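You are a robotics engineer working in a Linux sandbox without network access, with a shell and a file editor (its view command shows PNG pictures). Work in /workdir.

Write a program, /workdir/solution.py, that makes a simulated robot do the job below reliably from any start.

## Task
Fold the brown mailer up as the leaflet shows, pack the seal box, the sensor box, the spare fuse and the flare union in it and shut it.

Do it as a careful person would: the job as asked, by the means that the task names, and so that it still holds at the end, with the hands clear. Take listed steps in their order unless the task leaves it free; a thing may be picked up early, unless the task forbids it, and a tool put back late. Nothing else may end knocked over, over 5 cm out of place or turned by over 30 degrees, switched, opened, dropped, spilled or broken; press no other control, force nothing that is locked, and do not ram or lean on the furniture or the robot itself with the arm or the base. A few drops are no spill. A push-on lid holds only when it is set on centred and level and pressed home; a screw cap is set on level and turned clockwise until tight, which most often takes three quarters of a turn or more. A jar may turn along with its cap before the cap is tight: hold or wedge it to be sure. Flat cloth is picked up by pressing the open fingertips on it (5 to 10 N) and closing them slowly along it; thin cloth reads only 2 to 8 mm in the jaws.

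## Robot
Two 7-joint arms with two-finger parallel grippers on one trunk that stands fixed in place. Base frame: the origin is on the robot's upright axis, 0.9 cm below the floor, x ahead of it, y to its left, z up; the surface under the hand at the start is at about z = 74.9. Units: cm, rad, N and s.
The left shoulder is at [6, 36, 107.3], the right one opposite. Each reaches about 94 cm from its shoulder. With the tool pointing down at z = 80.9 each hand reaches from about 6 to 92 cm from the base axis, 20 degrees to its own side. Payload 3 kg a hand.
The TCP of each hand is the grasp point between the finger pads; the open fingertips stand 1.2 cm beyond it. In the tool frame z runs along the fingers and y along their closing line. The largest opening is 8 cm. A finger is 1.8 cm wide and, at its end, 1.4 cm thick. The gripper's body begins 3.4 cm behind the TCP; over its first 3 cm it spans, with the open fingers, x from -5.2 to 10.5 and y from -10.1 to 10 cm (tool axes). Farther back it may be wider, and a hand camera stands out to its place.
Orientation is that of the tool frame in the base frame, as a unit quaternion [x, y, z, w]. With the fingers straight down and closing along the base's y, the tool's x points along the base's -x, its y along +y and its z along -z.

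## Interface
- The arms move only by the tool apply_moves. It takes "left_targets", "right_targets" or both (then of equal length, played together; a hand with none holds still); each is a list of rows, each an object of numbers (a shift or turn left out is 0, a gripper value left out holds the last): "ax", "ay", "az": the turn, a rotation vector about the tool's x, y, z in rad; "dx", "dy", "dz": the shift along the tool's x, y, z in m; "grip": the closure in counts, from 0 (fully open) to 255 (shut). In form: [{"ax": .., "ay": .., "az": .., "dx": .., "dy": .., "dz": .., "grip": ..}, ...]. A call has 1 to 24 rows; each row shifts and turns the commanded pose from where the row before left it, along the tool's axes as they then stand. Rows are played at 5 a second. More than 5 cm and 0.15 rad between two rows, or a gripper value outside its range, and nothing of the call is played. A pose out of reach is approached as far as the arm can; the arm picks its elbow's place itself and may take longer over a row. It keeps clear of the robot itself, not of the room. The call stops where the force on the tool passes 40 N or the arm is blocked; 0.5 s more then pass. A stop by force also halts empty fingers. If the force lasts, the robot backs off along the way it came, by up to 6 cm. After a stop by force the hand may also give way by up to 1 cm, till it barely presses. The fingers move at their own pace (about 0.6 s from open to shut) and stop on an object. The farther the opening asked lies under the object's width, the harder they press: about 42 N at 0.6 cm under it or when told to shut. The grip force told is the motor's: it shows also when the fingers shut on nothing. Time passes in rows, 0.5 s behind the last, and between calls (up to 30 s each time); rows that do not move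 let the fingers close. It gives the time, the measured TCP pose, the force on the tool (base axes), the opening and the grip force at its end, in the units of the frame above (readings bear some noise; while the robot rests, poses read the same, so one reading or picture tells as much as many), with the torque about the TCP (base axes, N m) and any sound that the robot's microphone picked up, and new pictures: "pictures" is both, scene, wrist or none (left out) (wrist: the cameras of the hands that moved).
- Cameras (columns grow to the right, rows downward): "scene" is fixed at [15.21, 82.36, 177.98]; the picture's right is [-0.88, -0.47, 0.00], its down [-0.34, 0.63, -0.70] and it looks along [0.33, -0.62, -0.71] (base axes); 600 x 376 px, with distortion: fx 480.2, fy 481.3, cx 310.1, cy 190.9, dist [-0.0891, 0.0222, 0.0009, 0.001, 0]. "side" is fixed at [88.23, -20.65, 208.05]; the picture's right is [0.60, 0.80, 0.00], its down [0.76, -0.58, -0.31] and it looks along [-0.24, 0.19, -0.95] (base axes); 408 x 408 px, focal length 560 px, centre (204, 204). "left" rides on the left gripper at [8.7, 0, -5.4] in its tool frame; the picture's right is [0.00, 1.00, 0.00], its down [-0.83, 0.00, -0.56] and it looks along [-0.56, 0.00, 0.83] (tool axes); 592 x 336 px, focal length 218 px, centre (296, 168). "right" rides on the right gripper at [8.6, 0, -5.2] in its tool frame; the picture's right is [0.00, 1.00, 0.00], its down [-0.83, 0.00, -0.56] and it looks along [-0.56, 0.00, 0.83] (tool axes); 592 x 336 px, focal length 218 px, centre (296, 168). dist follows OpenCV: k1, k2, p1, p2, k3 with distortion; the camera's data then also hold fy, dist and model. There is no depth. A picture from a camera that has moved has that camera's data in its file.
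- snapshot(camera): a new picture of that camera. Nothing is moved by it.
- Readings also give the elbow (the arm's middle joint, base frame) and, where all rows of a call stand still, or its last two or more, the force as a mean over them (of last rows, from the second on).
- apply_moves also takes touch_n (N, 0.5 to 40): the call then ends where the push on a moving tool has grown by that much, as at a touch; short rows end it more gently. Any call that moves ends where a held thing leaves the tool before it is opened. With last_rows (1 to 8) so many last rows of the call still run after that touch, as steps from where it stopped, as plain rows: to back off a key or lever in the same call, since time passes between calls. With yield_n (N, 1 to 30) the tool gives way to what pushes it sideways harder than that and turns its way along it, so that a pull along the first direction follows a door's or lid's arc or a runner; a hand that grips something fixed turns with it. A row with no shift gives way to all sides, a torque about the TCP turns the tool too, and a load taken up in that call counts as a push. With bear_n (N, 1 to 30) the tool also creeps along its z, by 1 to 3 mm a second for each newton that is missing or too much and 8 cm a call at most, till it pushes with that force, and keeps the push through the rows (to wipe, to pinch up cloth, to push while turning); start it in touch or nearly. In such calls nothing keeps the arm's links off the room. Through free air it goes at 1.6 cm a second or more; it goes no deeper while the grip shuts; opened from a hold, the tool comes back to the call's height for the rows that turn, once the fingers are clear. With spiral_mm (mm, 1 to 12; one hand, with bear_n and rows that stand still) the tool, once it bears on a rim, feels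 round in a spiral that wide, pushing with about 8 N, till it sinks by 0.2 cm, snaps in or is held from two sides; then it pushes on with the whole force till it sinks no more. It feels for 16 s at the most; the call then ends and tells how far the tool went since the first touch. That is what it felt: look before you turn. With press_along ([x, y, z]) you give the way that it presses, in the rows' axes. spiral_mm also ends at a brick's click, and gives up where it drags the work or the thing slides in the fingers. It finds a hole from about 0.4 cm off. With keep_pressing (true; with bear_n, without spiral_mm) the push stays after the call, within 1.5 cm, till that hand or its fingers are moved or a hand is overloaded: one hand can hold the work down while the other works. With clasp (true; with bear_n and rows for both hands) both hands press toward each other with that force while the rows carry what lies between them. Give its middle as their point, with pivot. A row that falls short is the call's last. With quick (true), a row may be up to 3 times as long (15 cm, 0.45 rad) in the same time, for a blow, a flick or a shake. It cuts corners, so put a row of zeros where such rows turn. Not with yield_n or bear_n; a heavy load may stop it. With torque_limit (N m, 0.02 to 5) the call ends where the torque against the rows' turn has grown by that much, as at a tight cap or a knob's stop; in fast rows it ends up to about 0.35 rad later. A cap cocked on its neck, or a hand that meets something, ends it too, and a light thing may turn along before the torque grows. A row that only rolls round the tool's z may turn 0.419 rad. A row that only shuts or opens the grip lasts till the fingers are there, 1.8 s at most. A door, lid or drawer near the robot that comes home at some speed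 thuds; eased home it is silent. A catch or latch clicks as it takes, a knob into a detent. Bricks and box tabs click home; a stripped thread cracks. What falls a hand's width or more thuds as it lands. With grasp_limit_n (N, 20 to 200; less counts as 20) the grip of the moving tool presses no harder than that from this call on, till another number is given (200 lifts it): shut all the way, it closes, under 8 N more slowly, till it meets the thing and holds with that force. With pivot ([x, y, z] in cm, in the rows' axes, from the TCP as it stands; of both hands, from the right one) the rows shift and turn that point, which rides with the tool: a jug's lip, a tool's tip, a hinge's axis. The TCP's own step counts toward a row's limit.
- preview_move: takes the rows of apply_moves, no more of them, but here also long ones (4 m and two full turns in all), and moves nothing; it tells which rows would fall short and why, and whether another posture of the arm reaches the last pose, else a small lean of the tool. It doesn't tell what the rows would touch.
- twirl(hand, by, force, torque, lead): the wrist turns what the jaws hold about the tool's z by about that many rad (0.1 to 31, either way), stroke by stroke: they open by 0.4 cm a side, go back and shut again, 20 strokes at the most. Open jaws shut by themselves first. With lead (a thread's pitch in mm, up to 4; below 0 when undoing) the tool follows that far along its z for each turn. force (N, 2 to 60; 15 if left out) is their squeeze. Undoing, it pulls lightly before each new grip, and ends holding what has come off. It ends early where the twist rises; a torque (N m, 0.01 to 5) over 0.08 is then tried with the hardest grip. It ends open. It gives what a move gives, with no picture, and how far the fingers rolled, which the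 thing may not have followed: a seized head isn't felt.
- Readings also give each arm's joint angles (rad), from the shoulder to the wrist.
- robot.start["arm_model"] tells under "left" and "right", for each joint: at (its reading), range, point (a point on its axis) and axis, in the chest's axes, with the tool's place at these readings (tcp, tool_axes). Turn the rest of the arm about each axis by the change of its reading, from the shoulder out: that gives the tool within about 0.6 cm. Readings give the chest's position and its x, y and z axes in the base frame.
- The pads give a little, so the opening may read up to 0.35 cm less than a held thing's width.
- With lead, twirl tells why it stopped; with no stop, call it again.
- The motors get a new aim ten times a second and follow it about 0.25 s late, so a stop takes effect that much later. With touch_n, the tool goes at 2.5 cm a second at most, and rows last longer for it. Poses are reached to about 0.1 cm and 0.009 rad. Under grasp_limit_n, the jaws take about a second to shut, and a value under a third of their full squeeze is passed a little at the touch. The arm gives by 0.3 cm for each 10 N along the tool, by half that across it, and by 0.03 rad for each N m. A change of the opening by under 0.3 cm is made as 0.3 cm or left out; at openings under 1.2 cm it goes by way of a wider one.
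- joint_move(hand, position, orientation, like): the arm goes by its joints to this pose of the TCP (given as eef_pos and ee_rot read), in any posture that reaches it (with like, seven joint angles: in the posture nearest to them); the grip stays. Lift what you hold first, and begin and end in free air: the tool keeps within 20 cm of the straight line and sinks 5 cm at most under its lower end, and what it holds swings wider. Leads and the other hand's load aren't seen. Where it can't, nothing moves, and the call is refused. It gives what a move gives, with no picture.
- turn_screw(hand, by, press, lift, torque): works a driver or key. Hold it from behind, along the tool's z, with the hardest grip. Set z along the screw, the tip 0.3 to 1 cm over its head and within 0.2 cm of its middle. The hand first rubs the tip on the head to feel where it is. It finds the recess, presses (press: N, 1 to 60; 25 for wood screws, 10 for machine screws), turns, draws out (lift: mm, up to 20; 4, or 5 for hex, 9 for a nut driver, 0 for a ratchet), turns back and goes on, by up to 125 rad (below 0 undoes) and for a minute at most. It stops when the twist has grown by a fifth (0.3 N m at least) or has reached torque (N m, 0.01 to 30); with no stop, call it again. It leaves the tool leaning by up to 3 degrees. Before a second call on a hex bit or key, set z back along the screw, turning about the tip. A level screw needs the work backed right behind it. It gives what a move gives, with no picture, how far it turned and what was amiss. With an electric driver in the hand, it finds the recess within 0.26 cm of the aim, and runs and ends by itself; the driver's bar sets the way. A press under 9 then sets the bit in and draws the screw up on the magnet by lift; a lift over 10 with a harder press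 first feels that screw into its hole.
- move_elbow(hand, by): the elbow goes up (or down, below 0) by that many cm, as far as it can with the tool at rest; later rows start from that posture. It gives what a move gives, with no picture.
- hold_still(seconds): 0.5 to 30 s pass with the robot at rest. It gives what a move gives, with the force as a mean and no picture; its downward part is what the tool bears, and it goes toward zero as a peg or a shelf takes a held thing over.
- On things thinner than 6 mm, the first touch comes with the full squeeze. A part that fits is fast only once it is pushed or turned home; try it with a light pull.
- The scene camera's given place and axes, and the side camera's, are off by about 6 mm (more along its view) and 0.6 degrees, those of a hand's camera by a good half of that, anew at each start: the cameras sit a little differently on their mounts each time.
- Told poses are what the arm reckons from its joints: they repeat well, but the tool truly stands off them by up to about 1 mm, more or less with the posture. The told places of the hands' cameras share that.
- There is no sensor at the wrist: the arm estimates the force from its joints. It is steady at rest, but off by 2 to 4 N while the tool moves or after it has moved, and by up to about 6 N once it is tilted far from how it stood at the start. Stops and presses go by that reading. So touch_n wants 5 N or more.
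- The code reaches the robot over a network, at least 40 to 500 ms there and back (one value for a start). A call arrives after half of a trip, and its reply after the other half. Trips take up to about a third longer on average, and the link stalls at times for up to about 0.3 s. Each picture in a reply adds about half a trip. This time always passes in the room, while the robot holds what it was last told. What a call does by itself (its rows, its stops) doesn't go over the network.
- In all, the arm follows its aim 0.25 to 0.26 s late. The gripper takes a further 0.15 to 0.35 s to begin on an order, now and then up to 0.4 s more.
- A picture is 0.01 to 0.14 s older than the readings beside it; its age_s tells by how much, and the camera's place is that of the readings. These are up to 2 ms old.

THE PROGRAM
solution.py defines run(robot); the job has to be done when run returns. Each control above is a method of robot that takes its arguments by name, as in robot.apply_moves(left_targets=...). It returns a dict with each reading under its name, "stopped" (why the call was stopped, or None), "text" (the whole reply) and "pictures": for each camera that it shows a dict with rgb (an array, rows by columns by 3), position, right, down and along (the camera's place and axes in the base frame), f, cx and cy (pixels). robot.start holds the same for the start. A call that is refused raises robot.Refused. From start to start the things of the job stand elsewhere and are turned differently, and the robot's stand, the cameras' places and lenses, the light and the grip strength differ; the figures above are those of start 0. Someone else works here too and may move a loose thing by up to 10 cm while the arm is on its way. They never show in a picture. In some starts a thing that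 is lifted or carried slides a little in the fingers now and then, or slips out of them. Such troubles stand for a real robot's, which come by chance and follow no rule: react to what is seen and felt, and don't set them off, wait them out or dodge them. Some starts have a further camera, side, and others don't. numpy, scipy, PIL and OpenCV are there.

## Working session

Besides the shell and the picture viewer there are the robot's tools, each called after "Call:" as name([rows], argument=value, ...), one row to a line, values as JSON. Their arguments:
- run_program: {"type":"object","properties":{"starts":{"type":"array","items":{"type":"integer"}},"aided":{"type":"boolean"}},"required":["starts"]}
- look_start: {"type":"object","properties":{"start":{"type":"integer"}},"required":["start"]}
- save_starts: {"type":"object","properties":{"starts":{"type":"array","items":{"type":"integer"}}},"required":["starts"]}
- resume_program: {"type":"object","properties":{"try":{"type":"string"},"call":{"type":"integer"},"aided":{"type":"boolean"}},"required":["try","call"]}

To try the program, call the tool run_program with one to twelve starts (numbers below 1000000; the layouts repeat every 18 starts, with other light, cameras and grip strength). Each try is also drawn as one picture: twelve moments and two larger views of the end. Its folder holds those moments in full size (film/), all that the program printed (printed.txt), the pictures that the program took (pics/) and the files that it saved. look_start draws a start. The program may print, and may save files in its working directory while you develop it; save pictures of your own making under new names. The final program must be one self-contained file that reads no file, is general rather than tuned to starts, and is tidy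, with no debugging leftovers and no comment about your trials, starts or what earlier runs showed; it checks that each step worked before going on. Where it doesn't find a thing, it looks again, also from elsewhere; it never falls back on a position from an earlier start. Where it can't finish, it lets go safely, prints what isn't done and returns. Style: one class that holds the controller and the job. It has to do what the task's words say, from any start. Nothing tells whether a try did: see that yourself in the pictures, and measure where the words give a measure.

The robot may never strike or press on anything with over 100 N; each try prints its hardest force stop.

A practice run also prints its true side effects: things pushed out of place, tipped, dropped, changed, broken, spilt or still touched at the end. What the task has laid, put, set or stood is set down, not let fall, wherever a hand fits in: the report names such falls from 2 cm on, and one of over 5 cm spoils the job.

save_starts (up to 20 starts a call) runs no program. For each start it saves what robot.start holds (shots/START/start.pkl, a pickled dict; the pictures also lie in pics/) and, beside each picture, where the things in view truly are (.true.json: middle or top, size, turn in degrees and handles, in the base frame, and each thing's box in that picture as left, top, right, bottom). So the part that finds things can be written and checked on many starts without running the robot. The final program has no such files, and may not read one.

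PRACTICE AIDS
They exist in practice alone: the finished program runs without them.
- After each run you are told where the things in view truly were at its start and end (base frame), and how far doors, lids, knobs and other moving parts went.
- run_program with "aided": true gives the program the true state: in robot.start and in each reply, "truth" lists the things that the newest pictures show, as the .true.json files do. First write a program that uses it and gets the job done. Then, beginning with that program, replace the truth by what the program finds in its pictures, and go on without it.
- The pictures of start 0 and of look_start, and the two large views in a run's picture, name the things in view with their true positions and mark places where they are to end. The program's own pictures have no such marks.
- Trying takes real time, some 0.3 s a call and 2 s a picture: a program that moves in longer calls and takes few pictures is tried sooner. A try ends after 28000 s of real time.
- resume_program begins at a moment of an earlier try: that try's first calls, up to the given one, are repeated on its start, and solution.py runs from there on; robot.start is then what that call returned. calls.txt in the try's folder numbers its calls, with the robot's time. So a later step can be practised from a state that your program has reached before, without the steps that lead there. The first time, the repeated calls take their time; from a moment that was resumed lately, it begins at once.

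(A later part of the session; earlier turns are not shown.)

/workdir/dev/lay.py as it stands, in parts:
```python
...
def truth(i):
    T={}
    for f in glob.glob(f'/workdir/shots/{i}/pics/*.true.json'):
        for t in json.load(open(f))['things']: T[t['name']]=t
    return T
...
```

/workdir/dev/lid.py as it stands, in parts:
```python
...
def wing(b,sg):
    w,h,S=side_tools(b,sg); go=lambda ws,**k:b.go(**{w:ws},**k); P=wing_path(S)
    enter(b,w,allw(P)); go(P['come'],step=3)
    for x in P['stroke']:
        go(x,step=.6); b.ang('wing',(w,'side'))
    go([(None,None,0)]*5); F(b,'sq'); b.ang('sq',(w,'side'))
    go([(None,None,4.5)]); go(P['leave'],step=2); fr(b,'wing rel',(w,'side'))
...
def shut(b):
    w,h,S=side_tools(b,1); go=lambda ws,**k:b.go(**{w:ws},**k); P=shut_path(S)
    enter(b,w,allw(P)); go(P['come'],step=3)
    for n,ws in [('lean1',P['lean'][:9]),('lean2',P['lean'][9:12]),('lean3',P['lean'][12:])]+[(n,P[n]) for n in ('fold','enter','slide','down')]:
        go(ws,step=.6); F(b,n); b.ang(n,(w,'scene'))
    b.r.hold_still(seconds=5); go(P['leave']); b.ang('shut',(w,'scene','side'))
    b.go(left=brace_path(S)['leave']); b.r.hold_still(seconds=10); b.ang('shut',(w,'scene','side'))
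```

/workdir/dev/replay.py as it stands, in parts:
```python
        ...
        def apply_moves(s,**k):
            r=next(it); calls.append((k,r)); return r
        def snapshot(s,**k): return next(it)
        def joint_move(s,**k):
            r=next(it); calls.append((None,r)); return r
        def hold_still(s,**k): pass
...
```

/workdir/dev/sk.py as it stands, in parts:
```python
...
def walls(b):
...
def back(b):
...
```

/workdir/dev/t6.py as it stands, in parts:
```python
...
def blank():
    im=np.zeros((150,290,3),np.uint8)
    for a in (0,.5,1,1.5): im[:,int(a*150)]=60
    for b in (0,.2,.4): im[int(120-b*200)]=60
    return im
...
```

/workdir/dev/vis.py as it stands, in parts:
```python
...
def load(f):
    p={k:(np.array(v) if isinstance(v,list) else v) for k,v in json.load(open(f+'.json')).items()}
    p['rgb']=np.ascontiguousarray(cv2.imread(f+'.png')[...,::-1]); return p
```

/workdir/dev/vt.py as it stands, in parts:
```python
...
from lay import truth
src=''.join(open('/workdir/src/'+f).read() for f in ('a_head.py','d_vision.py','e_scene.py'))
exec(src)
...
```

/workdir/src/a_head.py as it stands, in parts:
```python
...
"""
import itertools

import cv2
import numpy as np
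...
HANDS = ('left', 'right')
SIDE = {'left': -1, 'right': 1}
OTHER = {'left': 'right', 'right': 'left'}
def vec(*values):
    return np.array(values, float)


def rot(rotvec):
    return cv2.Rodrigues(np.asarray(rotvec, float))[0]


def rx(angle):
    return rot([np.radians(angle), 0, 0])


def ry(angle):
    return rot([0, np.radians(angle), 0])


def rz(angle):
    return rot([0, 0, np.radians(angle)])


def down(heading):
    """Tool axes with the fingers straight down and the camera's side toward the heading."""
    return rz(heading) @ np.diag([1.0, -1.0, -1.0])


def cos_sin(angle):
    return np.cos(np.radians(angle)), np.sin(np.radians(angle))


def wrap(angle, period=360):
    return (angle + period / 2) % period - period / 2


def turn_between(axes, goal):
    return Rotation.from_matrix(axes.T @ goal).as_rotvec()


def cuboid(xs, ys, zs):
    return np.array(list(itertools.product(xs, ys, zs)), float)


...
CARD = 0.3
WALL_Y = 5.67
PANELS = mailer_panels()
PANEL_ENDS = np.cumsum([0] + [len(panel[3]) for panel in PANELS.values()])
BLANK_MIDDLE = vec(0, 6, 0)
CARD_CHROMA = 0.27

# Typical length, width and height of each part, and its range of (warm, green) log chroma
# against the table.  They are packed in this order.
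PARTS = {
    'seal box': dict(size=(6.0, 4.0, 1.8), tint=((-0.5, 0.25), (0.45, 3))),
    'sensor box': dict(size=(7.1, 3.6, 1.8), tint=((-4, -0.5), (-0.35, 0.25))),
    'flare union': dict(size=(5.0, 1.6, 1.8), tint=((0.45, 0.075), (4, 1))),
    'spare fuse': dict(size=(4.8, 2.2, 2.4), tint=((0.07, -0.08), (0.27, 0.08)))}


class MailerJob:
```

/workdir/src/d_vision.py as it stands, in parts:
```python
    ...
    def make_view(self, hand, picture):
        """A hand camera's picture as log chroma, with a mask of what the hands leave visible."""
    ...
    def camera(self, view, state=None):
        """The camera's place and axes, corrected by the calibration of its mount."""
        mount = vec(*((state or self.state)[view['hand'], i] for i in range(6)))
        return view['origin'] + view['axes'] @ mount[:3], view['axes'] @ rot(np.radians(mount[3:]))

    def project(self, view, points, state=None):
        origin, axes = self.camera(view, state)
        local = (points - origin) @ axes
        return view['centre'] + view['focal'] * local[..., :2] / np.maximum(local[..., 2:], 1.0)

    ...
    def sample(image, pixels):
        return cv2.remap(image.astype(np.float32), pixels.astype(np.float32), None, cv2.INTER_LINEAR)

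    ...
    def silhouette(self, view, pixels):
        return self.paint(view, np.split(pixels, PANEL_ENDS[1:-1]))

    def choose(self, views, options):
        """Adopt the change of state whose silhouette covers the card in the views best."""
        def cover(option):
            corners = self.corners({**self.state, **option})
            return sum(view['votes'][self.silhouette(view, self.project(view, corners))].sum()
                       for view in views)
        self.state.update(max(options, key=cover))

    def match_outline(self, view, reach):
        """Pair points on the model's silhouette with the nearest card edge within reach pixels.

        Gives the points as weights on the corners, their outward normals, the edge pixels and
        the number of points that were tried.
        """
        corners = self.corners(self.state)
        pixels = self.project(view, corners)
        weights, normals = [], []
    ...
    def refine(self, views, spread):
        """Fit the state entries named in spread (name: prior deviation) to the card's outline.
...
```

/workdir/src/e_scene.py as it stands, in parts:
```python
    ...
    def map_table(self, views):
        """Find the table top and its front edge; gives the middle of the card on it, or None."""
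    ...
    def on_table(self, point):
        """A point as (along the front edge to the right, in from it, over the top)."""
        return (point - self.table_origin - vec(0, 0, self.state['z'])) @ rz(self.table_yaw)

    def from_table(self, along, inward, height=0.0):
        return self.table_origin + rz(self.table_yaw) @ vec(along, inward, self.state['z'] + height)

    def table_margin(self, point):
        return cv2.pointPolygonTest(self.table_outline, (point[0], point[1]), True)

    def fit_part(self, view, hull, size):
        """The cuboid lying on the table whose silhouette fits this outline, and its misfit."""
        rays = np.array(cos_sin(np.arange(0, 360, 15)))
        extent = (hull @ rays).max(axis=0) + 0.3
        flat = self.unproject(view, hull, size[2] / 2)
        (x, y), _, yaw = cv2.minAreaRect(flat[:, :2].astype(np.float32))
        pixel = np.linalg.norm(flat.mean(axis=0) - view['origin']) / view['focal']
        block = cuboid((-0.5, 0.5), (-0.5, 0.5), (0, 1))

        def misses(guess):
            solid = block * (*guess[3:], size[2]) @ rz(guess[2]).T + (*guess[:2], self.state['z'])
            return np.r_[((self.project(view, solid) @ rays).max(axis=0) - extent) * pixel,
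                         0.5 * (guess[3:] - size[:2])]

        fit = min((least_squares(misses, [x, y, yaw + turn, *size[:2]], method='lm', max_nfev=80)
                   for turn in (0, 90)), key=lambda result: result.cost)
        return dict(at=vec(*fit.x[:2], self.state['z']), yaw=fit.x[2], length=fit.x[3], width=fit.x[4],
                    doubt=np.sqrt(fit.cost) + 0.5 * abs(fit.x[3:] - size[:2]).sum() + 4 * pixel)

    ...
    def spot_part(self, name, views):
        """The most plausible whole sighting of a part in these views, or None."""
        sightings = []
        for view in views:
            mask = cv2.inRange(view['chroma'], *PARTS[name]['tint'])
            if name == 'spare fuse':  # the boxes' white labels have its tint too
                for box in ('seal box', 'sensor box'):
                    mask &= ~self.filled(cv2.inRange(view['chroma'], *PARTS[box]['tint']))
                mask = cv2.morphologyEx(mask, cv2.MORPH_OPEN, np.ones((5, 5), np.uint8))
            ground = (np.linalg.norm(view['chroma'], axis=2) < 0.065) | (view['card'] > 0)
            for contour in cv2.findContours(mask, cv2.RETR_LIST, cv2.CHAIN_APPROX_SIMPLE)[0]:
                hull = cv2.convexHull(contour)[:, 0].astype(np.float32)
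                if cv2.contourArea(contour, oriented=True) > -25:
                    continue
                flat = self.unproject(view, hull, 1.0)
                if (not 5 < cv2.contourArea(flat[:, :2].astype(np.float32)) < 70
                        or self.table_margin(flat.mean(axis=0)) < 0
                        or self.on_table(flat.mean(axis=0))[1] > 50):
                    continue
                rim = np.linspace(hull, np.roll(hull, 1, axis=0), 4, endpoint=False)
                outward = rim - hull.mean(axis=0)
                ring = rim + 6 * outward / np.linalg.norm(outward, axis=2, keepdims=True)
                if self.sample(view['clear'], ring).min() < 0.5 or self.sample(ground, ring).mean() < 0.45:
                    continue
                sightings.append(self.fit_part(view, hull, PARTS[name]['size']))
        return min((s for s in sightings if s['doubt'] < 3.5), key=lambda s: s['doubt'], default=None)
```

```bash
cd /workdir/src; python - <<'E'
s=open('a_head.py').read()
s=s.replace("import itertools\n","import itertools\nimport re\n")
s=s.replace("""# Typical length, width and height of each part, and its range of (warm, green) log chroma
# against the table.  They are packed in this order.""","""# Typical length, width and height of what shows of each part, the share of that length that
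# shows at its foot, and its range of (warm, green) log chroma against the table.""")
for a,b in (("(6.0, 4.0, 1.8), ","foot=1.0"),("(7.1, 3.6, 1.8), ","foot=1.0"),("(5.0, 1.6, 1.8), ","foot=1.0"),("(4.8, 2.2, 2.4), ","foot=0.55")): s=s.replace(a,a+b+", ")
s=s.replace("""

class MailerJob:
""","""
# Points of the tool: the TCP, the fingertips, and their edges toward and away from the camera.
TCP, TIP, TIP_NEAR, TIP_FAR = (0, 0, 0), (0, 0, 1.2), (0.9, 0, 1.2), (-0.9, 0, 1.2)
STAY = (None, None, None)

# Joint angles with the hand over the table, from elbow in to elbow far out.
POSTURES = np.array([
    [0.9, 0.3, -0.6, 2.15, 0.2, 0.9, 0.3], [0.2, 0.1, 0.1, 2.15, 0.0, 0.85, 0.3],
    [-0.7, 0.3, 0.95, 2.15, -0.3, 0.85, 0.45], [-1.05, 0.5, 1.3, 2.15, -0.55, 0.95, 0.6],
    [-1.2, 0.7, 1.45, 2.15, -0.8, 1.1, 0.7], [-1.2, 0.95, 1.55, 2.1, -1.0, 1.25, 0.8],
    [-1.2, 1.2, 1.6, 2.1, -1.2, 1.4, 0.85], [-1.15, 1.45, 1.65, 2.1, -1.4, 1.55, 0.85]])


class MailerJob:
    \"\"\"Arm control, perception and the steps of the job.  A step that fails raises RuntimeError.\"\"\"

    def __init__(self, robot):
        self.robot = robot
        self.reading = robot.start
        self.aim = {hand: self.pose(hand) for hand in HANDS}
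        self.arms = {hand: self.read_arm(hand) for hand in HANDS}
        # The mailer's crease angles and pose, and the errors of the hand cameras' mounts.
        self.state = dict.fromkeys([*PANELS, *MOUNT_SPREAD], 0.0)
        self.state.update(x=0.0, y=0.0, z=NOMINAL_TABLE_Z, yaw=0.0, scale=1.0)
        self.tints = {}
        self.table_origin = self.table_yaw = self.table_outline = None
        self.parts = {}
        self.packed = {}
        self.exits = {}  # for a hand that holds the mailer, its way out
        self.clicks = 0

""")
s=s.replace("CARD_CHROMA = 0.27\n","""CARD_CHROMA = 0.27
NOMINAL_TABLE_Z = 74.5

# How far a hand camera may be off: shift, turn and the blur of an edge in pixels.
MOUNT_SPREAD = {(hand, key): spread for hand in HANDS for key, spread in
                zip((0, 1, 2, 3, 4, 5, 'blur'), (0.35, 0.35, 0.6, 0.4, 0.4, 0.4, 0.4))}
""")
open('a_head.py','w').write(s)
s=open('e_scene.py').read()
s=s.replace("def fit_part(self, view, hull, size):","def fit_part(self, name, view, hull):").replace("        rays = np.array(cos_sin","        size = PARTS[name]['size']\n        rays = np.array(cos_sin")
s=s.replace("        block = cuboid((-0.5, 0.5), (-0.5, 0.5), (0, 1))\n","        block = cuboid((-0.5, 0.5), (-0.5, 0.5), (0, 1))\n        block[::2, 0] *= PARTS[name]['foot']\n")
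s=s.replace("self.fit_part(view, hull, PARTS[name]['size'])","self.fit_part(name, view, hull)")
open('e_scene.py','w').write(s)
E
cat > b_motion.py <<'E'
    # ---------------------------------------------------------------- moving

    def pose(self, hand):
        return (vec(*self.reading[f'{hand}_eef_pos']),
                Rotation.from_quat(self.reading[f'{hand}_ee_rot']).as_matrix())

    def gap(self, hand):
        return self.reading[f'{hand}_finger_gap']

    def interpolate(self, plans, step, turn):
        """Cut the hands' waypoints into equally many steps of at most step cm and turn rad."""
        now, steps = dict(self.aim), {hand: [] for hand in plans}
        for ways in zip(*plans.values()):
            legs = {hand: (np.zeros(3) if position is None else position - now[hand][0],
                           np.zeros(3) if axes is None else turn_between(now[hand][1], axes), gap)
                    for hand, (position, axes, gap) in zip(plans, ways)}
            count = 1 + int(0.999 * max(max(np.linalg.norm(shift) / step, np.linalg.norm(twist) / turn)
                                        for shift, twist, _ in legs.values()))
            for hand, (shift, twist, gap) in legs.items():
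                position, axes = now[hand]
                steps[hand] += [(position + shift * share, axes @ rot(twist * share), gap)
                                for share in np.arange(1, count + 1) / count]
                now[hand] = steps[hand][-1][:2]
        return steps

    def row(self, hand, way):
        """The controller's row that takes the hand's aim to this waypoint."""
        (position, axes), self.aim[hand] = self.aim[hand], way[:2]
        change = np.r_[(way[0] - position) @ axes / 100, turn_between(axes, way[1])].round(8)
        row = dict(zip(('dx', 'dy', 'dz', 'ax', 'ay', 'az'), change.tolist()))
        if way[2] is not None:
            row['grip'] = float(np.clip(255 * (1 - way[2] / 8), 0, 255))
        return row

    def move(self, plans, step=4.0, turn=0.14, loaded=False, **options):
        """Take the hands through their waypoints together; False if a touch ended that early.

        A flap that springs out of the jaws stops a call too, which matters only when loaded.
        """
        while any(plans.values()):
            steps = self.interpolate(plans, step, turn)
            self.reading = self.robot.apply_moves(**options, **{
                f'{hand}_targets': [self.row(hand, way) for way in ways[:24]]
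                for hand, ways in steps.items()})
            text, stopped, played = self.reading['text'], self.reading['stopped'], 24
            self.clicks += text.count('click')
            if stopped or 'out of reach' in text:
                self.aim.update({hand: self.pose(hand) for hand in plans})
                if stopped and 'touch_n' in options:
                    return False
                if loaded or 'left the tool' not in (stopped or ''):
                    raise RuntimeError(stopped or re.search('.*out of reach.*', text).group())
                played = int(re.search(r'stopped in row (\d+)|$', text).group(1) or 24)
            plans = {hand: ways[played:] for hand, ways in steps.items()}
        return True

    def go(self, hand, *ways, **options):
        return self.move({hand: list(ways)}, **options)

    def grip(self, hand, gap, rows=1, **options):
        self.go(hand, *[(None, None, gap)] * rows, **options)

    def wait(self, seconds):
        self.reading = self.robot.hold_still(seconds=seconds)

    def lifted(self, hand, height):
        return self.aim[hand][0] + vec(0, 0, height), None, None

    def from_mailer(self, point):
        state = self.state
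        return state['scale'] * vec(*point) @ rz(state['yaw']).T + (state['x'], state['y'], state['z'])

    def in_mailer(self, point):
        return (point - self.from_mailer(TCP)) @ rz(self.state['yaw']) / self.state['scale']

    def way(self, point, axes, contact=TIP, gap=None, side=1):
        """The waypoint that puts a point of the tool at a point of the mailer.

        With side -1 all is mirrored from the mailer's right to its left.
        """
        mirror, flip = np.diag([side, 1, 1]), np.diag([1, side, 1])
        axes = rz(self.state['yaw']) @ mirror @ axes @ flip
        return self.from_mailer(mirror @ point) - axes @ flip @ contact, axes, gap

    # ---------------------------------------------------------------- arm postures

    def read_arm(self, hand):
        start = self.robot.start
        model, chest = start['arm_model'][hand], np.array(start['chest axes'])
        axes = np.array(model['axis']) @ chest
        axes /= np.linalg.norm(axes, axis=1, keepdims=True)
        return dict(at=vec(*model['at']), limits=np.array(model['range']).T, axes=axes,
                    cross=np.cross(np.eye(3), axes[:, None]),
                    points=np.array(model['point']) @ chest + start['chest position'],
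                    tcp=vec(*model['tcp']) @ chest + start['chest position'],
                    tool=(np.array(model['tool_axes']) @ chest).T)

    def forward(self, hand, joints):
        """The tool's position and axes, a point on each joint, and the Jacobian."""
        arm = self.arms[hand]
        angles = (joints - arm['at'])[:, None, None]
        turns = np.eye(3) + np.sin(angles) * arm['cross'] + (1 - np.cos(angles)) * arm['cross'] @ arm['cross']
        frame, origin, points, axes = np.eye(3), np.zeros(3), np.empty((7, 3)), np.empty((7, 3))
        for i in range(7):
            points[i], axes[i] = frame @ arm['points'][i] + origin, frame @ arm['axes'][i]
            frame = frame @ turns[i]
            origin = points[i] - frame @ arm['points'][i]
        tcp = frame @ arm['tcp'] + origin
        return tcp, frame @ arm['tool'], points, np.c_[np.cross(axes, tcp - points) / 30, axes].T

    def inverse(self, hand, joints, position, axes, rounds):
        """Damped least-squares steps toward a pose, much as the robot's own controller takes them."""
        for _ in range(rounds):
            tcp, tool, points, jacobian = self.forward(hand, joints)
            error = np.r_[(position - tcp) / 30, tool @ turn_between(tool, axes)]
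            miss = np.linalg.norm(error)
            if miss < 0.004:
                break
            change = jacobian.T @ np.linalg.solve(jacobian @ jacobian.T + 0.001 * np.eye(6), error)
            joints = np.clip(joints + change * min(1, 0.12 / miss), *self.arms[hand]['limits'])
        return joints, miss, points, jacobian

    def ease(self, hand, joints, ways):
        """The least margin from joint ends, singular poses, the table and the other arm's side
        along these waypoints; below 0 where the arm can't follow them."""
        low, high = self.arms[hand]['limits']
        least = 1.5
        for position, axes, _ in ways:
            joints, miss, points, jacobian = self.inverse(hand, joints, position, axes, 8)
            margin = min(np.minimum(joints - low, high - joints).min() / 0.3,
                         np.linalg.svd(jacobian, compute_uv=False)[-1] / 0.25,
                         (points[3:, 2].min() - self.state['z'] - 8) / 8,
                         (-SIDE[hand] * points[3, 1] - 8) / 16)
            least = min(least, margin - 60 * max(miss - 0.004, 0))
            if least < -1:
                break
        return least

    def best_posture(self, hand, ways):
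        """The ease of these waypoints and the joint angles at the present pose that give it."""
        ways = self.interpolate({hand: ways}, 5, 0.2)[hand]
        options = [vec(*self.reading[f'{hand}_joint angles'])]
        options += [self.inverse(hand, seed, *self.aim[hand], 40)[0] for seed in POSTURES]
        eases = [self.ease(hand, joints, ways) for joints in options]
        best = 0 if eases[0] > 0.9 * abs(max(eases)) else np.argmax(eases)
        return eases[best], options[best]

    def lookout(self, hand):
        """The free pose from which a hand sees the mailer and sets out on its tasks."""
        middle = self.from_mailer((0, 3, 0))
        return (vec(np.clip(middle[0] - 4, 42, 62), 0.6 * middle[1] - 25 * SIDE[hand], middle[2] + 31),
                ry(18) @ down(180), None)

    def withdraw(self, *hands):
        """Bring the hands to their lookouts."""
        away = [hand for hand in hands if np.linalg.norm(self.aim[hand][0] - self.lookout(hand)[0]) > 3]
        self.move({hand: [self.lookout(hand)] for hand in away})

    def prepare(self, hand, ways):
        """At the lookout, take the posture from which the arm follows these waypoints best."""
        self.withdraw(hand)
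        position, axes = self.aim[hand]
        self.reading = self.robot.joint_move(
            hand=hand, position=position.tolist(), like=self.best_posture(hand, ways)[1].tolist(),
            orientation=Rotation.from_matrix(axes).as_quat().tolist())

E
cat > f_survey.py <<'E'

    # ---------------------------------------------------------------- looking

    def look(self, *hands):
        return [self.make_view(hand, self.robot.snapshot(camera=hand)['pictures'][hand])
                for hand in hands]

    def look_from(self, x, y, height, tilt=25):
        """Both hands' views from mirrored places over the table."""
        self.move({hand: [(vec(x, -y * SIDE[hand], self.state['z'] + height), ry(tilt) @ down(180), 0.5)]
                   for hand in HANDS})
        return self.look(*HANDS)

    def scan(self, views, name, values, cost):
        """Try these values for one entry of the state; each unit of change costs that many pixels."""
        self.choose(views, [({name: value}, cost * abs(value - self.state[name]))
                            for value in [self.state[name], *values]])

    def locate(self, views, creases=()):
        """Update the mailer's pose and these creases; gives the share of its outline that fits."""
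        spread = {name: 2.0 for name in PANELS if abs(self.state[name]) > 4 and not self.is_locked(name)}
        spread.update(dict.fromkeys(creases, 12.0), x=2.0, y=2.0, yaw=5.0)
        expected, results = dict(self.state), []
        for rounds in (0, 3):
            self.state = dict(expected)
            for name, reach in [('x', 10), ('y', 10), ('yaw', 40)] * rounds:
                self.scan(views, name, self.state[name] + np.linspace(-reach, reach, 17), 0)
            for name in creases:
                self.scan(views, name, range(0 if name == 'base' else -50, 131, 8), 1.5)
            results.append((self.refine(views, spread), self.state))
            if results[-1][0] > 0.7:
                break
        fit, self.state = max(results, key=lambda result: result[0])
        return fit

    def is_locked(self, name):
        side, _, panel = name.partition(' ')
        return side in self.locked and panel != 'wing'

    def inspect(self, *creases):
        """Find the mailer and these creases from the free hands' lookouts, else from further back."""
        hands = [hand for hand in HANDS if hand not in self.exits]
        self.withdraw(*hands)
        expected, views = dict(self.state), self.look(*hands)
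        if self.locate(views, creases) < 0.6:
            self.move({hand: [(self.aim[hand][0] + vec(-8, 4 * SIDE[hand], 5), None, None)] for hand in hands})
            self.state, views = expected, views + self.look(*hands)
            if self.locate(views, creases) < 0.4:
                self.state = expected
                raise RuntimeError('the mailer does not look as it should')
        return views

    def feel_table(self):
        """Press both hands lightly on the flat blank; gives the table's height."""
        spots = self.drag_spots(self.from_mailer(TCP), self.state['yaw'])

        def tips(height):
            return {hand: [self.way((*spot, height), axes, gap=0.5)] for hand, (spot, axes) in spots.items()}

        self.move(tips(3))
        self.move(tips(1), step=1)
        for depth in (0.3, 0.6, 0.9):
            self.move(tips(-depth), step=0.2)
            if all(self.pose(hand)[0][2] - self.aim[hand][0][2] > 0.15 for hand in HANDS):
                break
        else:
            raise RuntimeError('the table was not felt where it was seen')
        height = np.mean([self.contact_height(hand) for hand in HANDS]) - CARD
        self.move(tips(6))
        return height

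    def contact_height(self, hand):
        """The height of what the fingertips press on from above, allowing for their give."""
        height = self.pose(hand)[0][2]
        return height - TIP[2] + 0.25 * (height - self.aim[hand][0][2])

    def survey(self):
        """Find the table and the flat blank, and calibrate the hand cameras on the blank."""
        self.state.update(dict.fromkeys(MOUNT_SPREAD, 0.0), scale=1.0)
        views = self.look_from(48, 22, 37.5) + self.look_from(66, 30, 34.5)
        middle = self.map_table(views)
        if middle is None:
            views += self.look_from(56, 16, 42, tilt=32)
            middle = self.map_table(views)
        if middle is None:
            raise RuntimeError('no flat mailer is in view')
        self.choose(views, [(dict(zip('xy', middle - rz(yaw) @ BLANK_MIDDLE), yaw=yaw), 0)
                            for yaw in range(-180, 180, 6)])
        pose = dict(x=3.0, y=3.0, yaw=8.0)
        self.refine(views, dict(pose, z=1.0))
        middle = np.minimum(self.from_mailer(BLANK_MIDDLE), (68, np.inf, np.inf))
        self.move({hand: [(middle + vec(-3, -17 * side, 22), down(-110 * side), 8)]
                   for hand, side in SIDE.items()})
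        views += self.look(*HANDS)
        if self.refine(views, {**pose, **MOUNT_SPREAD, 'z': 1.0}) < 0.8:
            raise RuntimeError('the views of the mailer disagree')
        self.state['z'] = self.feel_table()
        self.refine(views, {**pose, **MOUNT_SPREAD, 'z': 0.03, 'scale': 0.003})
        self.map_table(views[:4])
        self.note_parts(views)

    def note_parts(self, views):
        for name in PARTS:
            sighting = name not in self.packed and self.spot_part(name, views)
            if sighting:
                self.parts[name] = sighting

    def search_part(self, name):
        """Look for a part from one place after another."""
        self.parts.pop(name, None)
        self.withdraw(*HANDS)
        for x, y in ((58, 24), (70, 15), (66, 42), (46, 44), (44, 18)):
            self.note_parts(self.look_from(x, y, 32))
            if name in self.parts:
                return
        raise RuntimeError(f'the {name} was not found')
E
sed -i 's/        self.packed = {}/        self.packed = {}\n        self.locked = set()/' a_head.py
grep -h "^under\|^pinch\|^brace" ../runs/021_start3/printed.txt ../runs/034_start3/printed.txt ../runs/032_start3/printed.txt| cut -c1-200; grep -v "^wing [\[]" ../runs/034_start3/printed.txt | grep -v " t " | cut -c1-150 | head -40;  grep "^rel\|^locked\|^free\|^up\|^sq\|^press\|^loose" ../runs/032_start3/printed.txt | cut -c1-160
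```

```text
under t 53.3 | l d[0.1  0.02 0.98] F[-5.32 -8.12 24.8 ] g7.98 | r d[ 0.04 -0.03 -0.01] F[-0.67 -1.71 -0.8 ] g0.4 []
pinch t 91.4 | l d[ 0.04 -0.03 -0.08] F[-0.7  -1.51  1.8 ] g0.29 | r d[-0.03 -0.02  0.03] F[-1.67  0.37 -1.  ] g0.4 []
pinch t 410.9 | l d[ 0.03 -0.02  0.03] F[-1.2  0.4  1.9] g4.04 | r d[ 0.19  0.03 -0.25] F[ 0.   0.9 -0.1] g0.29 []
pinch t 459.8 | l d[-0.15  0.09 -0.22] F[-1.8 -0.3  1.3] g0.29 | r d[ 0.03 -0.01 -0.04] F[-0.6 -0.4  0. ] g2.98 []
brace t 505.7 | l d[-0.04 -0.02  0.57] F[-1.  -4.9 16.3] g6.97 | r d[-0.15  0.    0.04] F[ 0.3 -0.1 -0.7] g4.47 []
braced [54.2, 2.0, 74.9] -90.0 0 bw=90 fw=90 liw=91 llw=96 low=90 lwt=89 rlw=96 row=90 rwt=87
pinch t 520.2 | l d[-0.14  0.04  0.49] F[-2.4 -5.5 15.9] g6.97 | r d[ 0.02  0.04 -0.11] F[-0.  -0.8 -0.5] g0.29 []
pinch t 297.8 | l d[ 0.03 -0.    0.  ] F[-2.4 -0.2  0.6] g2.98 | r d[ 0.17  0.16 -0.15] F[-1.1  0.4 -0.7] g0.29 []
begin [57.1, 2.0, 74.9] -90.0 0 bw=90 fw=90 lwt=89 rbe=90 riw=93 row=90 rwt=87
enter right [ 0.1   0.    0.01  2.24 -0.    0.9   0.11] mg 0.46(j4) sv 0.28 miss 0.002 low 15
carried [54.0, 2.0, 74.9] -90.0 0 bw=90 fw=90 lfe=90 liw=91 lwt=89 rbe=90 riw=93 row=90 rwt=87
enter left [0.1  0.   0.01 2.24 0.   0.9  0.11] mg 0.70(j4) sv 0.35 miss 0.004 low 15
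sq [54.0, 2.0, 74.9] -90.0 0 fw=90 lbe=90 liw=91 llw=172 low=90 lwt=89 riw=93 row=90 rwt=87
wing rel [54.0, 1.9, 74.9] -90.0 0 bw=90 fw=90 lfe=90 liw=91 low=90 lwt=89 riw=93 row=90 rwt=87
 [54.0, 1.9, 74.9] -90.0 0 lbe=90 lfe=90 liw=91 llw=96 low=90 lwt=89 riw=93 row=90 rwt=87
enter left [0.1  0.   0.01 2.24 0.   0.9  0.11] mg 0.34(j4) sv 0.25 miss 0.002 low 15
enter right [ 0.1   0.    0.01  2.24 -0.    0.9   0.11] mg 0.70(j4) sv 0.34 miss 0.004 low 15
sq [54.1, 2.0, 75.0] -90.0 0 bw=91 fw=90 low=90 lwt=89 riw=93 rlw=172 row=90 rwt=87
wing rel [54.2, 2.0, 74.9] -90.0 0 bw=90 fw=90 liw=91 llw=96 low=90 lwt=89 riw=93 row=90 rwt=87
 [54.2, 2.0, 74.9] -90.0 0 liw=91 llw=96 low=90 lwt=89 riw=93 rlw=96 row=90 rwt=87
enter left [ 0.84  0.   -0.72  2.24  0.    0.9   0.11] mg 0.60(j4) sv 0.28 miss 0.002 low 14
braced [54.2, 2.0, 74.9] -90.0 0 bw=90 fw=90 liw=91 llw=96 low=90 lwt=89 rlw=96 row=90 rwt=87
enter right [-1.37  0.68  1.63  2.19 -0.76  1.14  0.65] mg 0.56(j5) sv 0.39 miss 0.000 low 21
half [54.4, 1.9, 74.9] -89.0 0 bw=86 fw=90 lbe=90 lfe=90 liw=91 llw=96 low=90 lwt=89 l=-7 rlw=96 tf=42
full [54.4, 1.9, 74.9] -89.0 0 bw=85 fw=90 lbe=90 liw=91 llw=96 low=90 lwt=89 l=-21 rlw=96 rwt=87 tf=91
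tuck rel [54.4, 1.9, 74.9] -89.0 0 bw=89 fw=90 lbe=90 lfe=90 liw=91 llw=96 low=90 lwt=89 l=-10 rlw=96 tf=53
enter right [-1.34  0.92  1.68  2.16 -0.96  1.3   0.77] mg 0.42(j2) sv 0.34 miss 0.003 low 17
lean1 [54.4, 1.9, 74.9] -89.0 0 bw=91 fw=90 liw=91 llw=96 low=90 lwt=89 l=18 rlw=96 rwt=87 tf=63
lean2 [54.4, 1.9, 74.9] -89.0 0 bw=91 fw=90 liw=91 llw=96 low=90 lwt=89 l=30 rlw=96 rwt=87 tf=68
lean3 [54.4, 1.9, 74.9] -89.0 0 bw=91 fw=90 liw=91 llw=96 low=90 lwt=89 l=44 rlw=96 rwt=87 tf=72
fold [54.4, 1.9, 74.9] -89.0 0 bw=90 fw=90 liw=91 llw=96 low=90 lwt=89 l=49 rlw=96 rwt=87 tf=105
enter [54.5, 1.8, 74.9] -89.0 0 bw=89 fw=90 liw=91 llw=96 low=90 lwt=89 l=72 rlw=96 rwt=87 tf=106
slide [54.3, 1.8, 74.9] -89.0 0 bw=91 fw=89 liw=91 llw=96 low=90 lwt=89 l=69 rlw=96 rwt=87 tf=103
down [54.3, 1.8, 74.9] -89.0 0 bw=91 fw=89 liw=91 llw=96 low=90 lwt=89 l=91 riw=93 rlw=96 rwt=87 tf=88
shut [54.3, 1.8, 74.9] -89.0 0 bw=91 fw=89 liw=91 llw=96 low=90 lwt=89 l=91 riw=93 rlw=96 rwt=87 tf=88
shut [54.3, 1.8, 74.9] -89.0 0 bw=91 fw=89 liw=91 llw=96 low=90 lwt=89 l=91 riw=93 rlw=96 rwt=87 tf=88
sq 1.88 [-0.3, 2.3, 4.3] 3.52 [90.2, 82.0, 83.4]
sq 0.93 [-1.0, -2.1, 0.5] 3.55 [90.0, 70.5, 109.5]
press 0.93 [-4.1, -2.5, 18.0] 3.54 [90.3, 71.3, 108.8]
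press 0.94 [-5.4, -4.0, 25.5] 3.42 [90.3, 80.6, 99.7]
loose 1.27 [-1.1, -0.6, 0.3] 3.39 [90.0, 80.8, 98.4]
press 1.36 [-1.2, -3.2, 17.4] 3.06 [90.4, 87.7, 92.8]
up 1.27 [-0.4, -0.2, -1.8] 3.43 [89.6, 87.0, 92.7]
locked [57.0, 2.0, 74.9] -90.0 0 bw=90 fw=90 lbe=-26 lfe=-35 rwt=87
free [57.0, 2.0, 74.9] -90.0 0 lbe=-26 lfe=-35 rwt=87
rel [57.1, 2.0, 74.9] -90.0 0 bw=90 fw=90 lbe=92 lfe=-35 row=90 rwt=87
rel [57.0, 2.0, 74.9] -90.0 0 fw=90 lbe=92 lfe=89 riw=93 row=90 rwt=87
up [57.1, 2.0, 75.0] -90.0 0 fw=90 lbe=92 lfe=90 liw=6 low=90 lwt=7 riw=93 row=90 rwt=87
sq 0.92 [-0.9, 4.5, 9.8] 3.71 [90.2, 69.9, 110.1]
press 0.93 [-4.5, 4.3, 20.8] 3.7 [90.3, 71.0, 109.1]
press 0.94 [-5.6, 5.4, 28.3] 3.58 [90.4, 80.0, 100.3]
loose 1.24 [0.0, 1.7, 0.0] 3.58 [89.6, 80.3, 98.9]
press 1.24 [-1.1, 2.1, 15.0] 3.07 [90.0, 89.8, 90.6]
up 1.24 [-1.7, 1.8, -0.3] 3.63 [89.5, 88.7, 90.6]
locked [57.1, 2.0, 74.9] -90.0 0 bw=90 fw=90 low=90 lwt=89 rbe=90 riw=93 row=90 rwt=87
```

```bash
cd /workdir/src; python - <<'E'
s=open('f_survey.py').read()
a=s.index("    def contact_height"); b=s.index("    def survey")
s=s[:a]+s[b:]
s=s.replace("np.mean([self.contact_height(hand) for hand in HANDS]) - CARD","np.mean([self.pose(hand)[0][2] for hand in HANDS]) - TIP[2] - CARD")
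s=s.replace("self.drag_spots(self.from_mailer(TCP), self.state['yaw'])","self.drag_spots(self.from_mailer(BLANK_MIDDLE), self.state['yaw'])")
s=s.replace("self.way((*spot, height), axes, gap=0.5)","self.way(spot + (0, 0, height), axes, gap=0.5)")
open('f_survey.py','w').write(s)
s=open('d_vision.py').read()
a=s.index("    def choose"); b=s.index("    def match_outline")
s=s[:a]+'''    def choose(self, views, options):
        """Of these (change of state, cost), adopt the one whose silhouette covers the card best."""
        def merit(option):
            corners = self.corners({**self.state, **option[0]})
            return sum(view['votes'][self.silhouette(view, self.project(view, corners))].sum()
                       for view in views) - option[1]
        self.state.update(max(options, key=merit)[0])

'''+s[b:]
open('d_vision.py','w').write(s)
s=open('a_head.py').read()
s=s.replace("BLANK_MIDDLE = vec(0, 6, 0)\n","""BLANK_MIDDLE = vec(0, 5, 0)
LID_HINGE = vec(0, WALL_Y, 6.05)
LID_LENGTH = 10.95
DRAG_SPOTS = [vec(x * sign, y, 0) for sign in (-1, 1) for x, y in
              ((19, 0), (11.3, -8.3), (11.8, 8.3), (10.3, 17.5), (4.5, 24), (4, -8))]
""")
s=s.replace("""# Points of the tool""","""# The order of packing, each part with the end of the free room that it goes to (0: the middle)
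# and the height of the fingertips over its foot.
PACKING = {'flare union': (1, 0.45), 'seal box': (-1, 0.6), 'sensor box': (1, 0.8), 'spare fuse': (0, 1.2)}

# Points of the tool""")
open('a_head.py','w').write(s)
E
cat > g_parts.py <<'E'

    # ---------------------------------------------------------------- handling the parts

    def bench(self):
        """Where the mailer stands, square to the robot, once its front and back walls are up."""
        return vec(max(55, self.table_origin[0] + 8.5), 0, self.state['z'])

    def edge_place(self, inward):
        """A point so far in from the table's front edge, about straight ahead of the robot."""
        return self.from_table(10 * np.tan(np.radians(self.table_yaw + 90)), inward)

    def work_zones(self):
        """Convex outlines of what the mailer and the hands have yet to sweep close over the table."""
        zones = [self.bench() + cuboid((-8, 18), (-27, 27), (0,)),
                 self.bench() + cuboid((1, 3), (-37, 37), (0,))]
        if self.state['back'] < 60:
            circle = self.edge_place(TURNING_PLACE) + [rz(angle) @ (25.5, 0, 0) for angle in range(0, 360, 20)]
            edge = self.edge_place(7) + cuboid((-25, 25), (-7, 7), (0,)) @ rz(self.table_yaw).T
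            zones.append(np.vstack([circle, edge, self.corners(self.state)]))
        return [cv2.convexHull(zone[:, :2].astype(np.float32)) for zone in zones]

    @staticmethod
    def distance_from(zones, point):
        return -max(cv2.pointPolygonTest(zone, (point[0], point[1]), True) for zone in zones)

    def parts_in_the_way(self):
        zones = self.work_zones()
        return [name for name in PARTS
                if name not in self.parts or self.distance_from(zones, self.parts[name]['at']) < 4.5]

    def parking_place(self, name, hand):
        """A free place on the hand's side of the table, outside the work zones."""
        zones, handy = self.work_zones(), vec(55, -38 * SIDE[hand], self.state['z'])
        others = [part['at'] for other, part in self.parts.items() if other != name]
        places = [self.from_table(along * SIDE[hand], inward)
                  for along in range(20, 70, 2) for inward in range(7, 36, 2)]
        free = [place for place in places
                if self.table_margin(place) > 6 and self.distance_from(zones, place) > 6.5
                and all(np.linalg.norm(place - other) > 10.5 for other in others)]
        if not free:
            raise RuntimeError(f'there is no free place for the {name}')
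        return min(free, key=lambda place: np.linalg.norm(place - handy)
                   + 0.3 * np.linalg.norm(place - self.parts[name]['at']))

    @staticmethod
    def grasp_way(place, heading, pitch, height, gap=None):
        """Fingertips at a height over a place, the tool leaning by pitch toward its heading."""
        axes = rz(heading) @ ry(pitch) @ down(0)
        return place + vec(0, 0, height) - axes @ TIP, axes, gap

    def plan_grasp(self, name):
        """The hand, heading and pitch with which a part is reached, the plainest first."""
        part, plans = self.parts[name], []
        near = 'left' if part['at'][1] > 0 else 'right'
        facing = 180 + wrap(part['yaw'], 180)
        for skew, pitch, hand, flip in itertools.product(
                (0, 22, -22), (GRASP_PITCH, 22, -15, -35), (near, OTHER[near]), (0, 180)):
            if part['at'][1] * SIDE[hand] > 8:
                continue
            heading = facing + flip + skew
            ease, _ = self.best_posture(hand, self.approach_ways(part['at'], heading, pitch))
            plans.append((ease, hand, heading, pitch))
            if ease > 0.35:
                break
        if max(plans)[0] < 0:
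            raise RuntimeError(f'the {name} is out of reach')
        return max(plans)[1:]

    def approach_ways(self, place, heading, pitch):
        position, axes, _ = self.grasp_way(place, heading, pitch, 0.5)
        return [(position - 11 * axes[:, 2], axes, 8), (position, axes, None)]

    def room_for_fingers(self, name, heading):
        """The place along a part and the opening that keep the fingers off the other parts."""
        part, options = self.parts[name], []
        for shift, spare in itertools.product((0, 1.3, -1.3), (2.6, 1.2)):
            place = part['at'] + rz(part['yaw']) @ (shift, 0, 0)
            gap = min(part['width'] + spare + 0.05 * abs(wrap(heading - part['yaw'], 180)), 8)
            fingers = place + cuboid((-1.2, 1.2), (-gap / 2 - 1.5, gap / 2 + 1.5), (0,)) @ rz(heading).T
            room = [(abs((fingers - other['at']) @ rz(other['yaw']))[:, :2]
                     - (max(other['length'], 6.2) / 2, other['width'] / 2)).max(axis=1).min()
                    for other in self.parts.values() if other is not part]
            options.append((min([0.5, *room]), place, gap))
        return max(options, key=lambda option: option[0])[1:]

    def pick(self, name, hand, heading, pitch, onward):
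        """Take a close look at a part, grip it across its width and lift it off the table."""
        before = self.parts.pop(name)
        approach = self.approach_ways(before['at'], heading, pitch)
        self.prepare(hand, approach + onward)
        self.go(hand, approach[0])
        self.note_parts(self.look(hand))
        part = self.parts.get(name)
        if (part is None or np.linalg.norm(part['at'] - before['at']) > 3
                or abs(wrap(part['yaw'] - before['yaw'], 180)) > 25):
            self.go(hand, self.lifted(hand, 12))
            raise RuntimeError(f'the {name} is not where it was')
        heading += wrap(part['yaw'] - before['yaw'], 180)
        place, gap = self.room_for_fingers(name, heading)
        height = self.grip_height(name, pitch)
        self.go(hand, self.grasp_way(place, heading, pitch, 3.4, gap), step=2.5)
        if not self.go(hand, self.grasp_way(place, heading, pitch, height), step=0.5, touch_n=12):
            raise RuntimeError(f'the fingers met something beside the {name}')
        self.grip(hand, 0, rows=3, grasp_limit_n=20)
        self.go(hand, self.lifted(hand, 3.2), step=1, loaded=True)
        self.check_held(name, hand)

    @staticmethod
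    def grip_height(name, pitch):
        return PACKING[name][1] if pitch == GRASP_PITCH else 0.8

    def check_held(self, name, hand):
        if not 1.0 < self.gap(hand) < PARTS[name]['size'][1] + 1.8:
            raise RuntimeError(f'the {name} is not in the fingers')

    def park(self, name):
        """Move a part out of the way, to lie so that it is easily taken again."""
        hand, heading, pitch = self.plan_grasp(name)
        place = self.parking_place(name, hand)
        facing = 180 if pitch > 0 else heading
        height = self.grip_height(name, pitch)
        over, laid = (self.grasp_way(place, facing, pitch, height + up) for up in (3.2, 0.05))
        self.pick(name, hand, heading, pitch, [over, laid])
        del self.parts[name]
        self.go(hand, over, step=3, loaded=True)
        self.check_held(name, hand)
        self.go(hand, laid, step=0.6, loaded=True)
        self.grip(hand, self.gap(hand) + 1.5)
        self.go(hand, over, self.approach_ways(place, facing, pitch)[0], step=2.5)
        self.note_parts(self.look(hand))

    def clear_a_part(self):
        name = self.parts_in_the_way()[0]
        for unseen in PARTS:
            if unseen not in self.parts:
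                self.search_part(unseen)
        self.withdraw(*HANDS)
        if name in self.parts_in_the_way():
            self.park(name)

    def free_span(self):
        """The range of the mailer's x between what is packed at its left and at its right."""
        low, high = -7.2, 7.2
        for name, (left, right) in self.packed.items():
            if PACKING[name][0] > 0:
                high = min(high, left - 0.25)
            else:
                low = max(low, right + 0.25)
        return low, high

    def packing_ways(self, name, hand, width):
        """Waypoints beside the box, over a part's place in it and down there.

        Toward an end of the box the hand rolls inward, so that its body dips between the walls.
        The last part is held high, since the fingers have to stay over its neighbours.
        """
        end, height = PACKING[name]
        low, high = self.free_span()
        middle = {-1: low + width / 2, 0: (low + high) / 2, 1: high - width / 2}[end]
        roll = ry(-15 * end)
        lower_edge = vec(middle - end * width / 2, 0.4, CARD + 0.05 if end else 2.45 - height)
        tips = lower_edge + roll @ (end * width / 2, 0, height)
        level = rx(GRASP_PITCH) @ down(-90)
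        return [self.way((19 * SIDE[hand], -2, 8.6), level),
                self.way((*tips[:2], 8.6), roll @ level), self.way(tips, roll @ level)]

    def pack(self, name):
        """Lay a part in the box, its length from front to back."""
        if name not in self.parts:
            self.look_into_box('right')
        if name in self.packed:
            return
        if name not in self.parts:
            self.search_part(name)
        self.withdraw(*HANDS)
        hand, heading, pitch = self.plan_grasp(name)
        if pitch != GRASP_PITCH or abs(wrap(heading - self.parts[name]['yaw'], 180)) > 1:
            self.park(name)
            return
        self.pick(name, hand, heading, pitch, self.packing_ways(name, hand, self.parts[name]['width']))
        del self.parts[name]
        beside, over, laid = self.packing_ways(name, hand, self.gap(hand) + 0.2)
        self.go(hand, beside, over, step=3, loaded=True)
        self.check_held(name, hand)
        self.go(hand, (laid[0] + vec(0, 0, 2), None, None), step=1.5, loaded=True)
        self.go(hand, laid, step=0.5, touch_n=12)
        self.grip(hand, self.gap(hand) + 0.8, rows=3)
        self.go(hand, (self.aim[hand][0] - 2.5 * laid[1][:, 2], None, None), step=1)
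        self.go(hand, self.lifted(hand, 7))
        self.look_into_box(hand)

    def look_into_box(self, hand):
        """Note which parts lie on the floor of the box, and how far each reaches left and right."""
        self.go(hand, self.way((0, -0.5, 15), down(-90), gap=8))
        views, self.packed = self.look(hand), {}
        for name in PARTS:
            part = self.spot_part(name, views)
            if part and self.is_in_box(part['at']):
                size = vec(part['length'], max(part['width'], 2.2), 0) / 2
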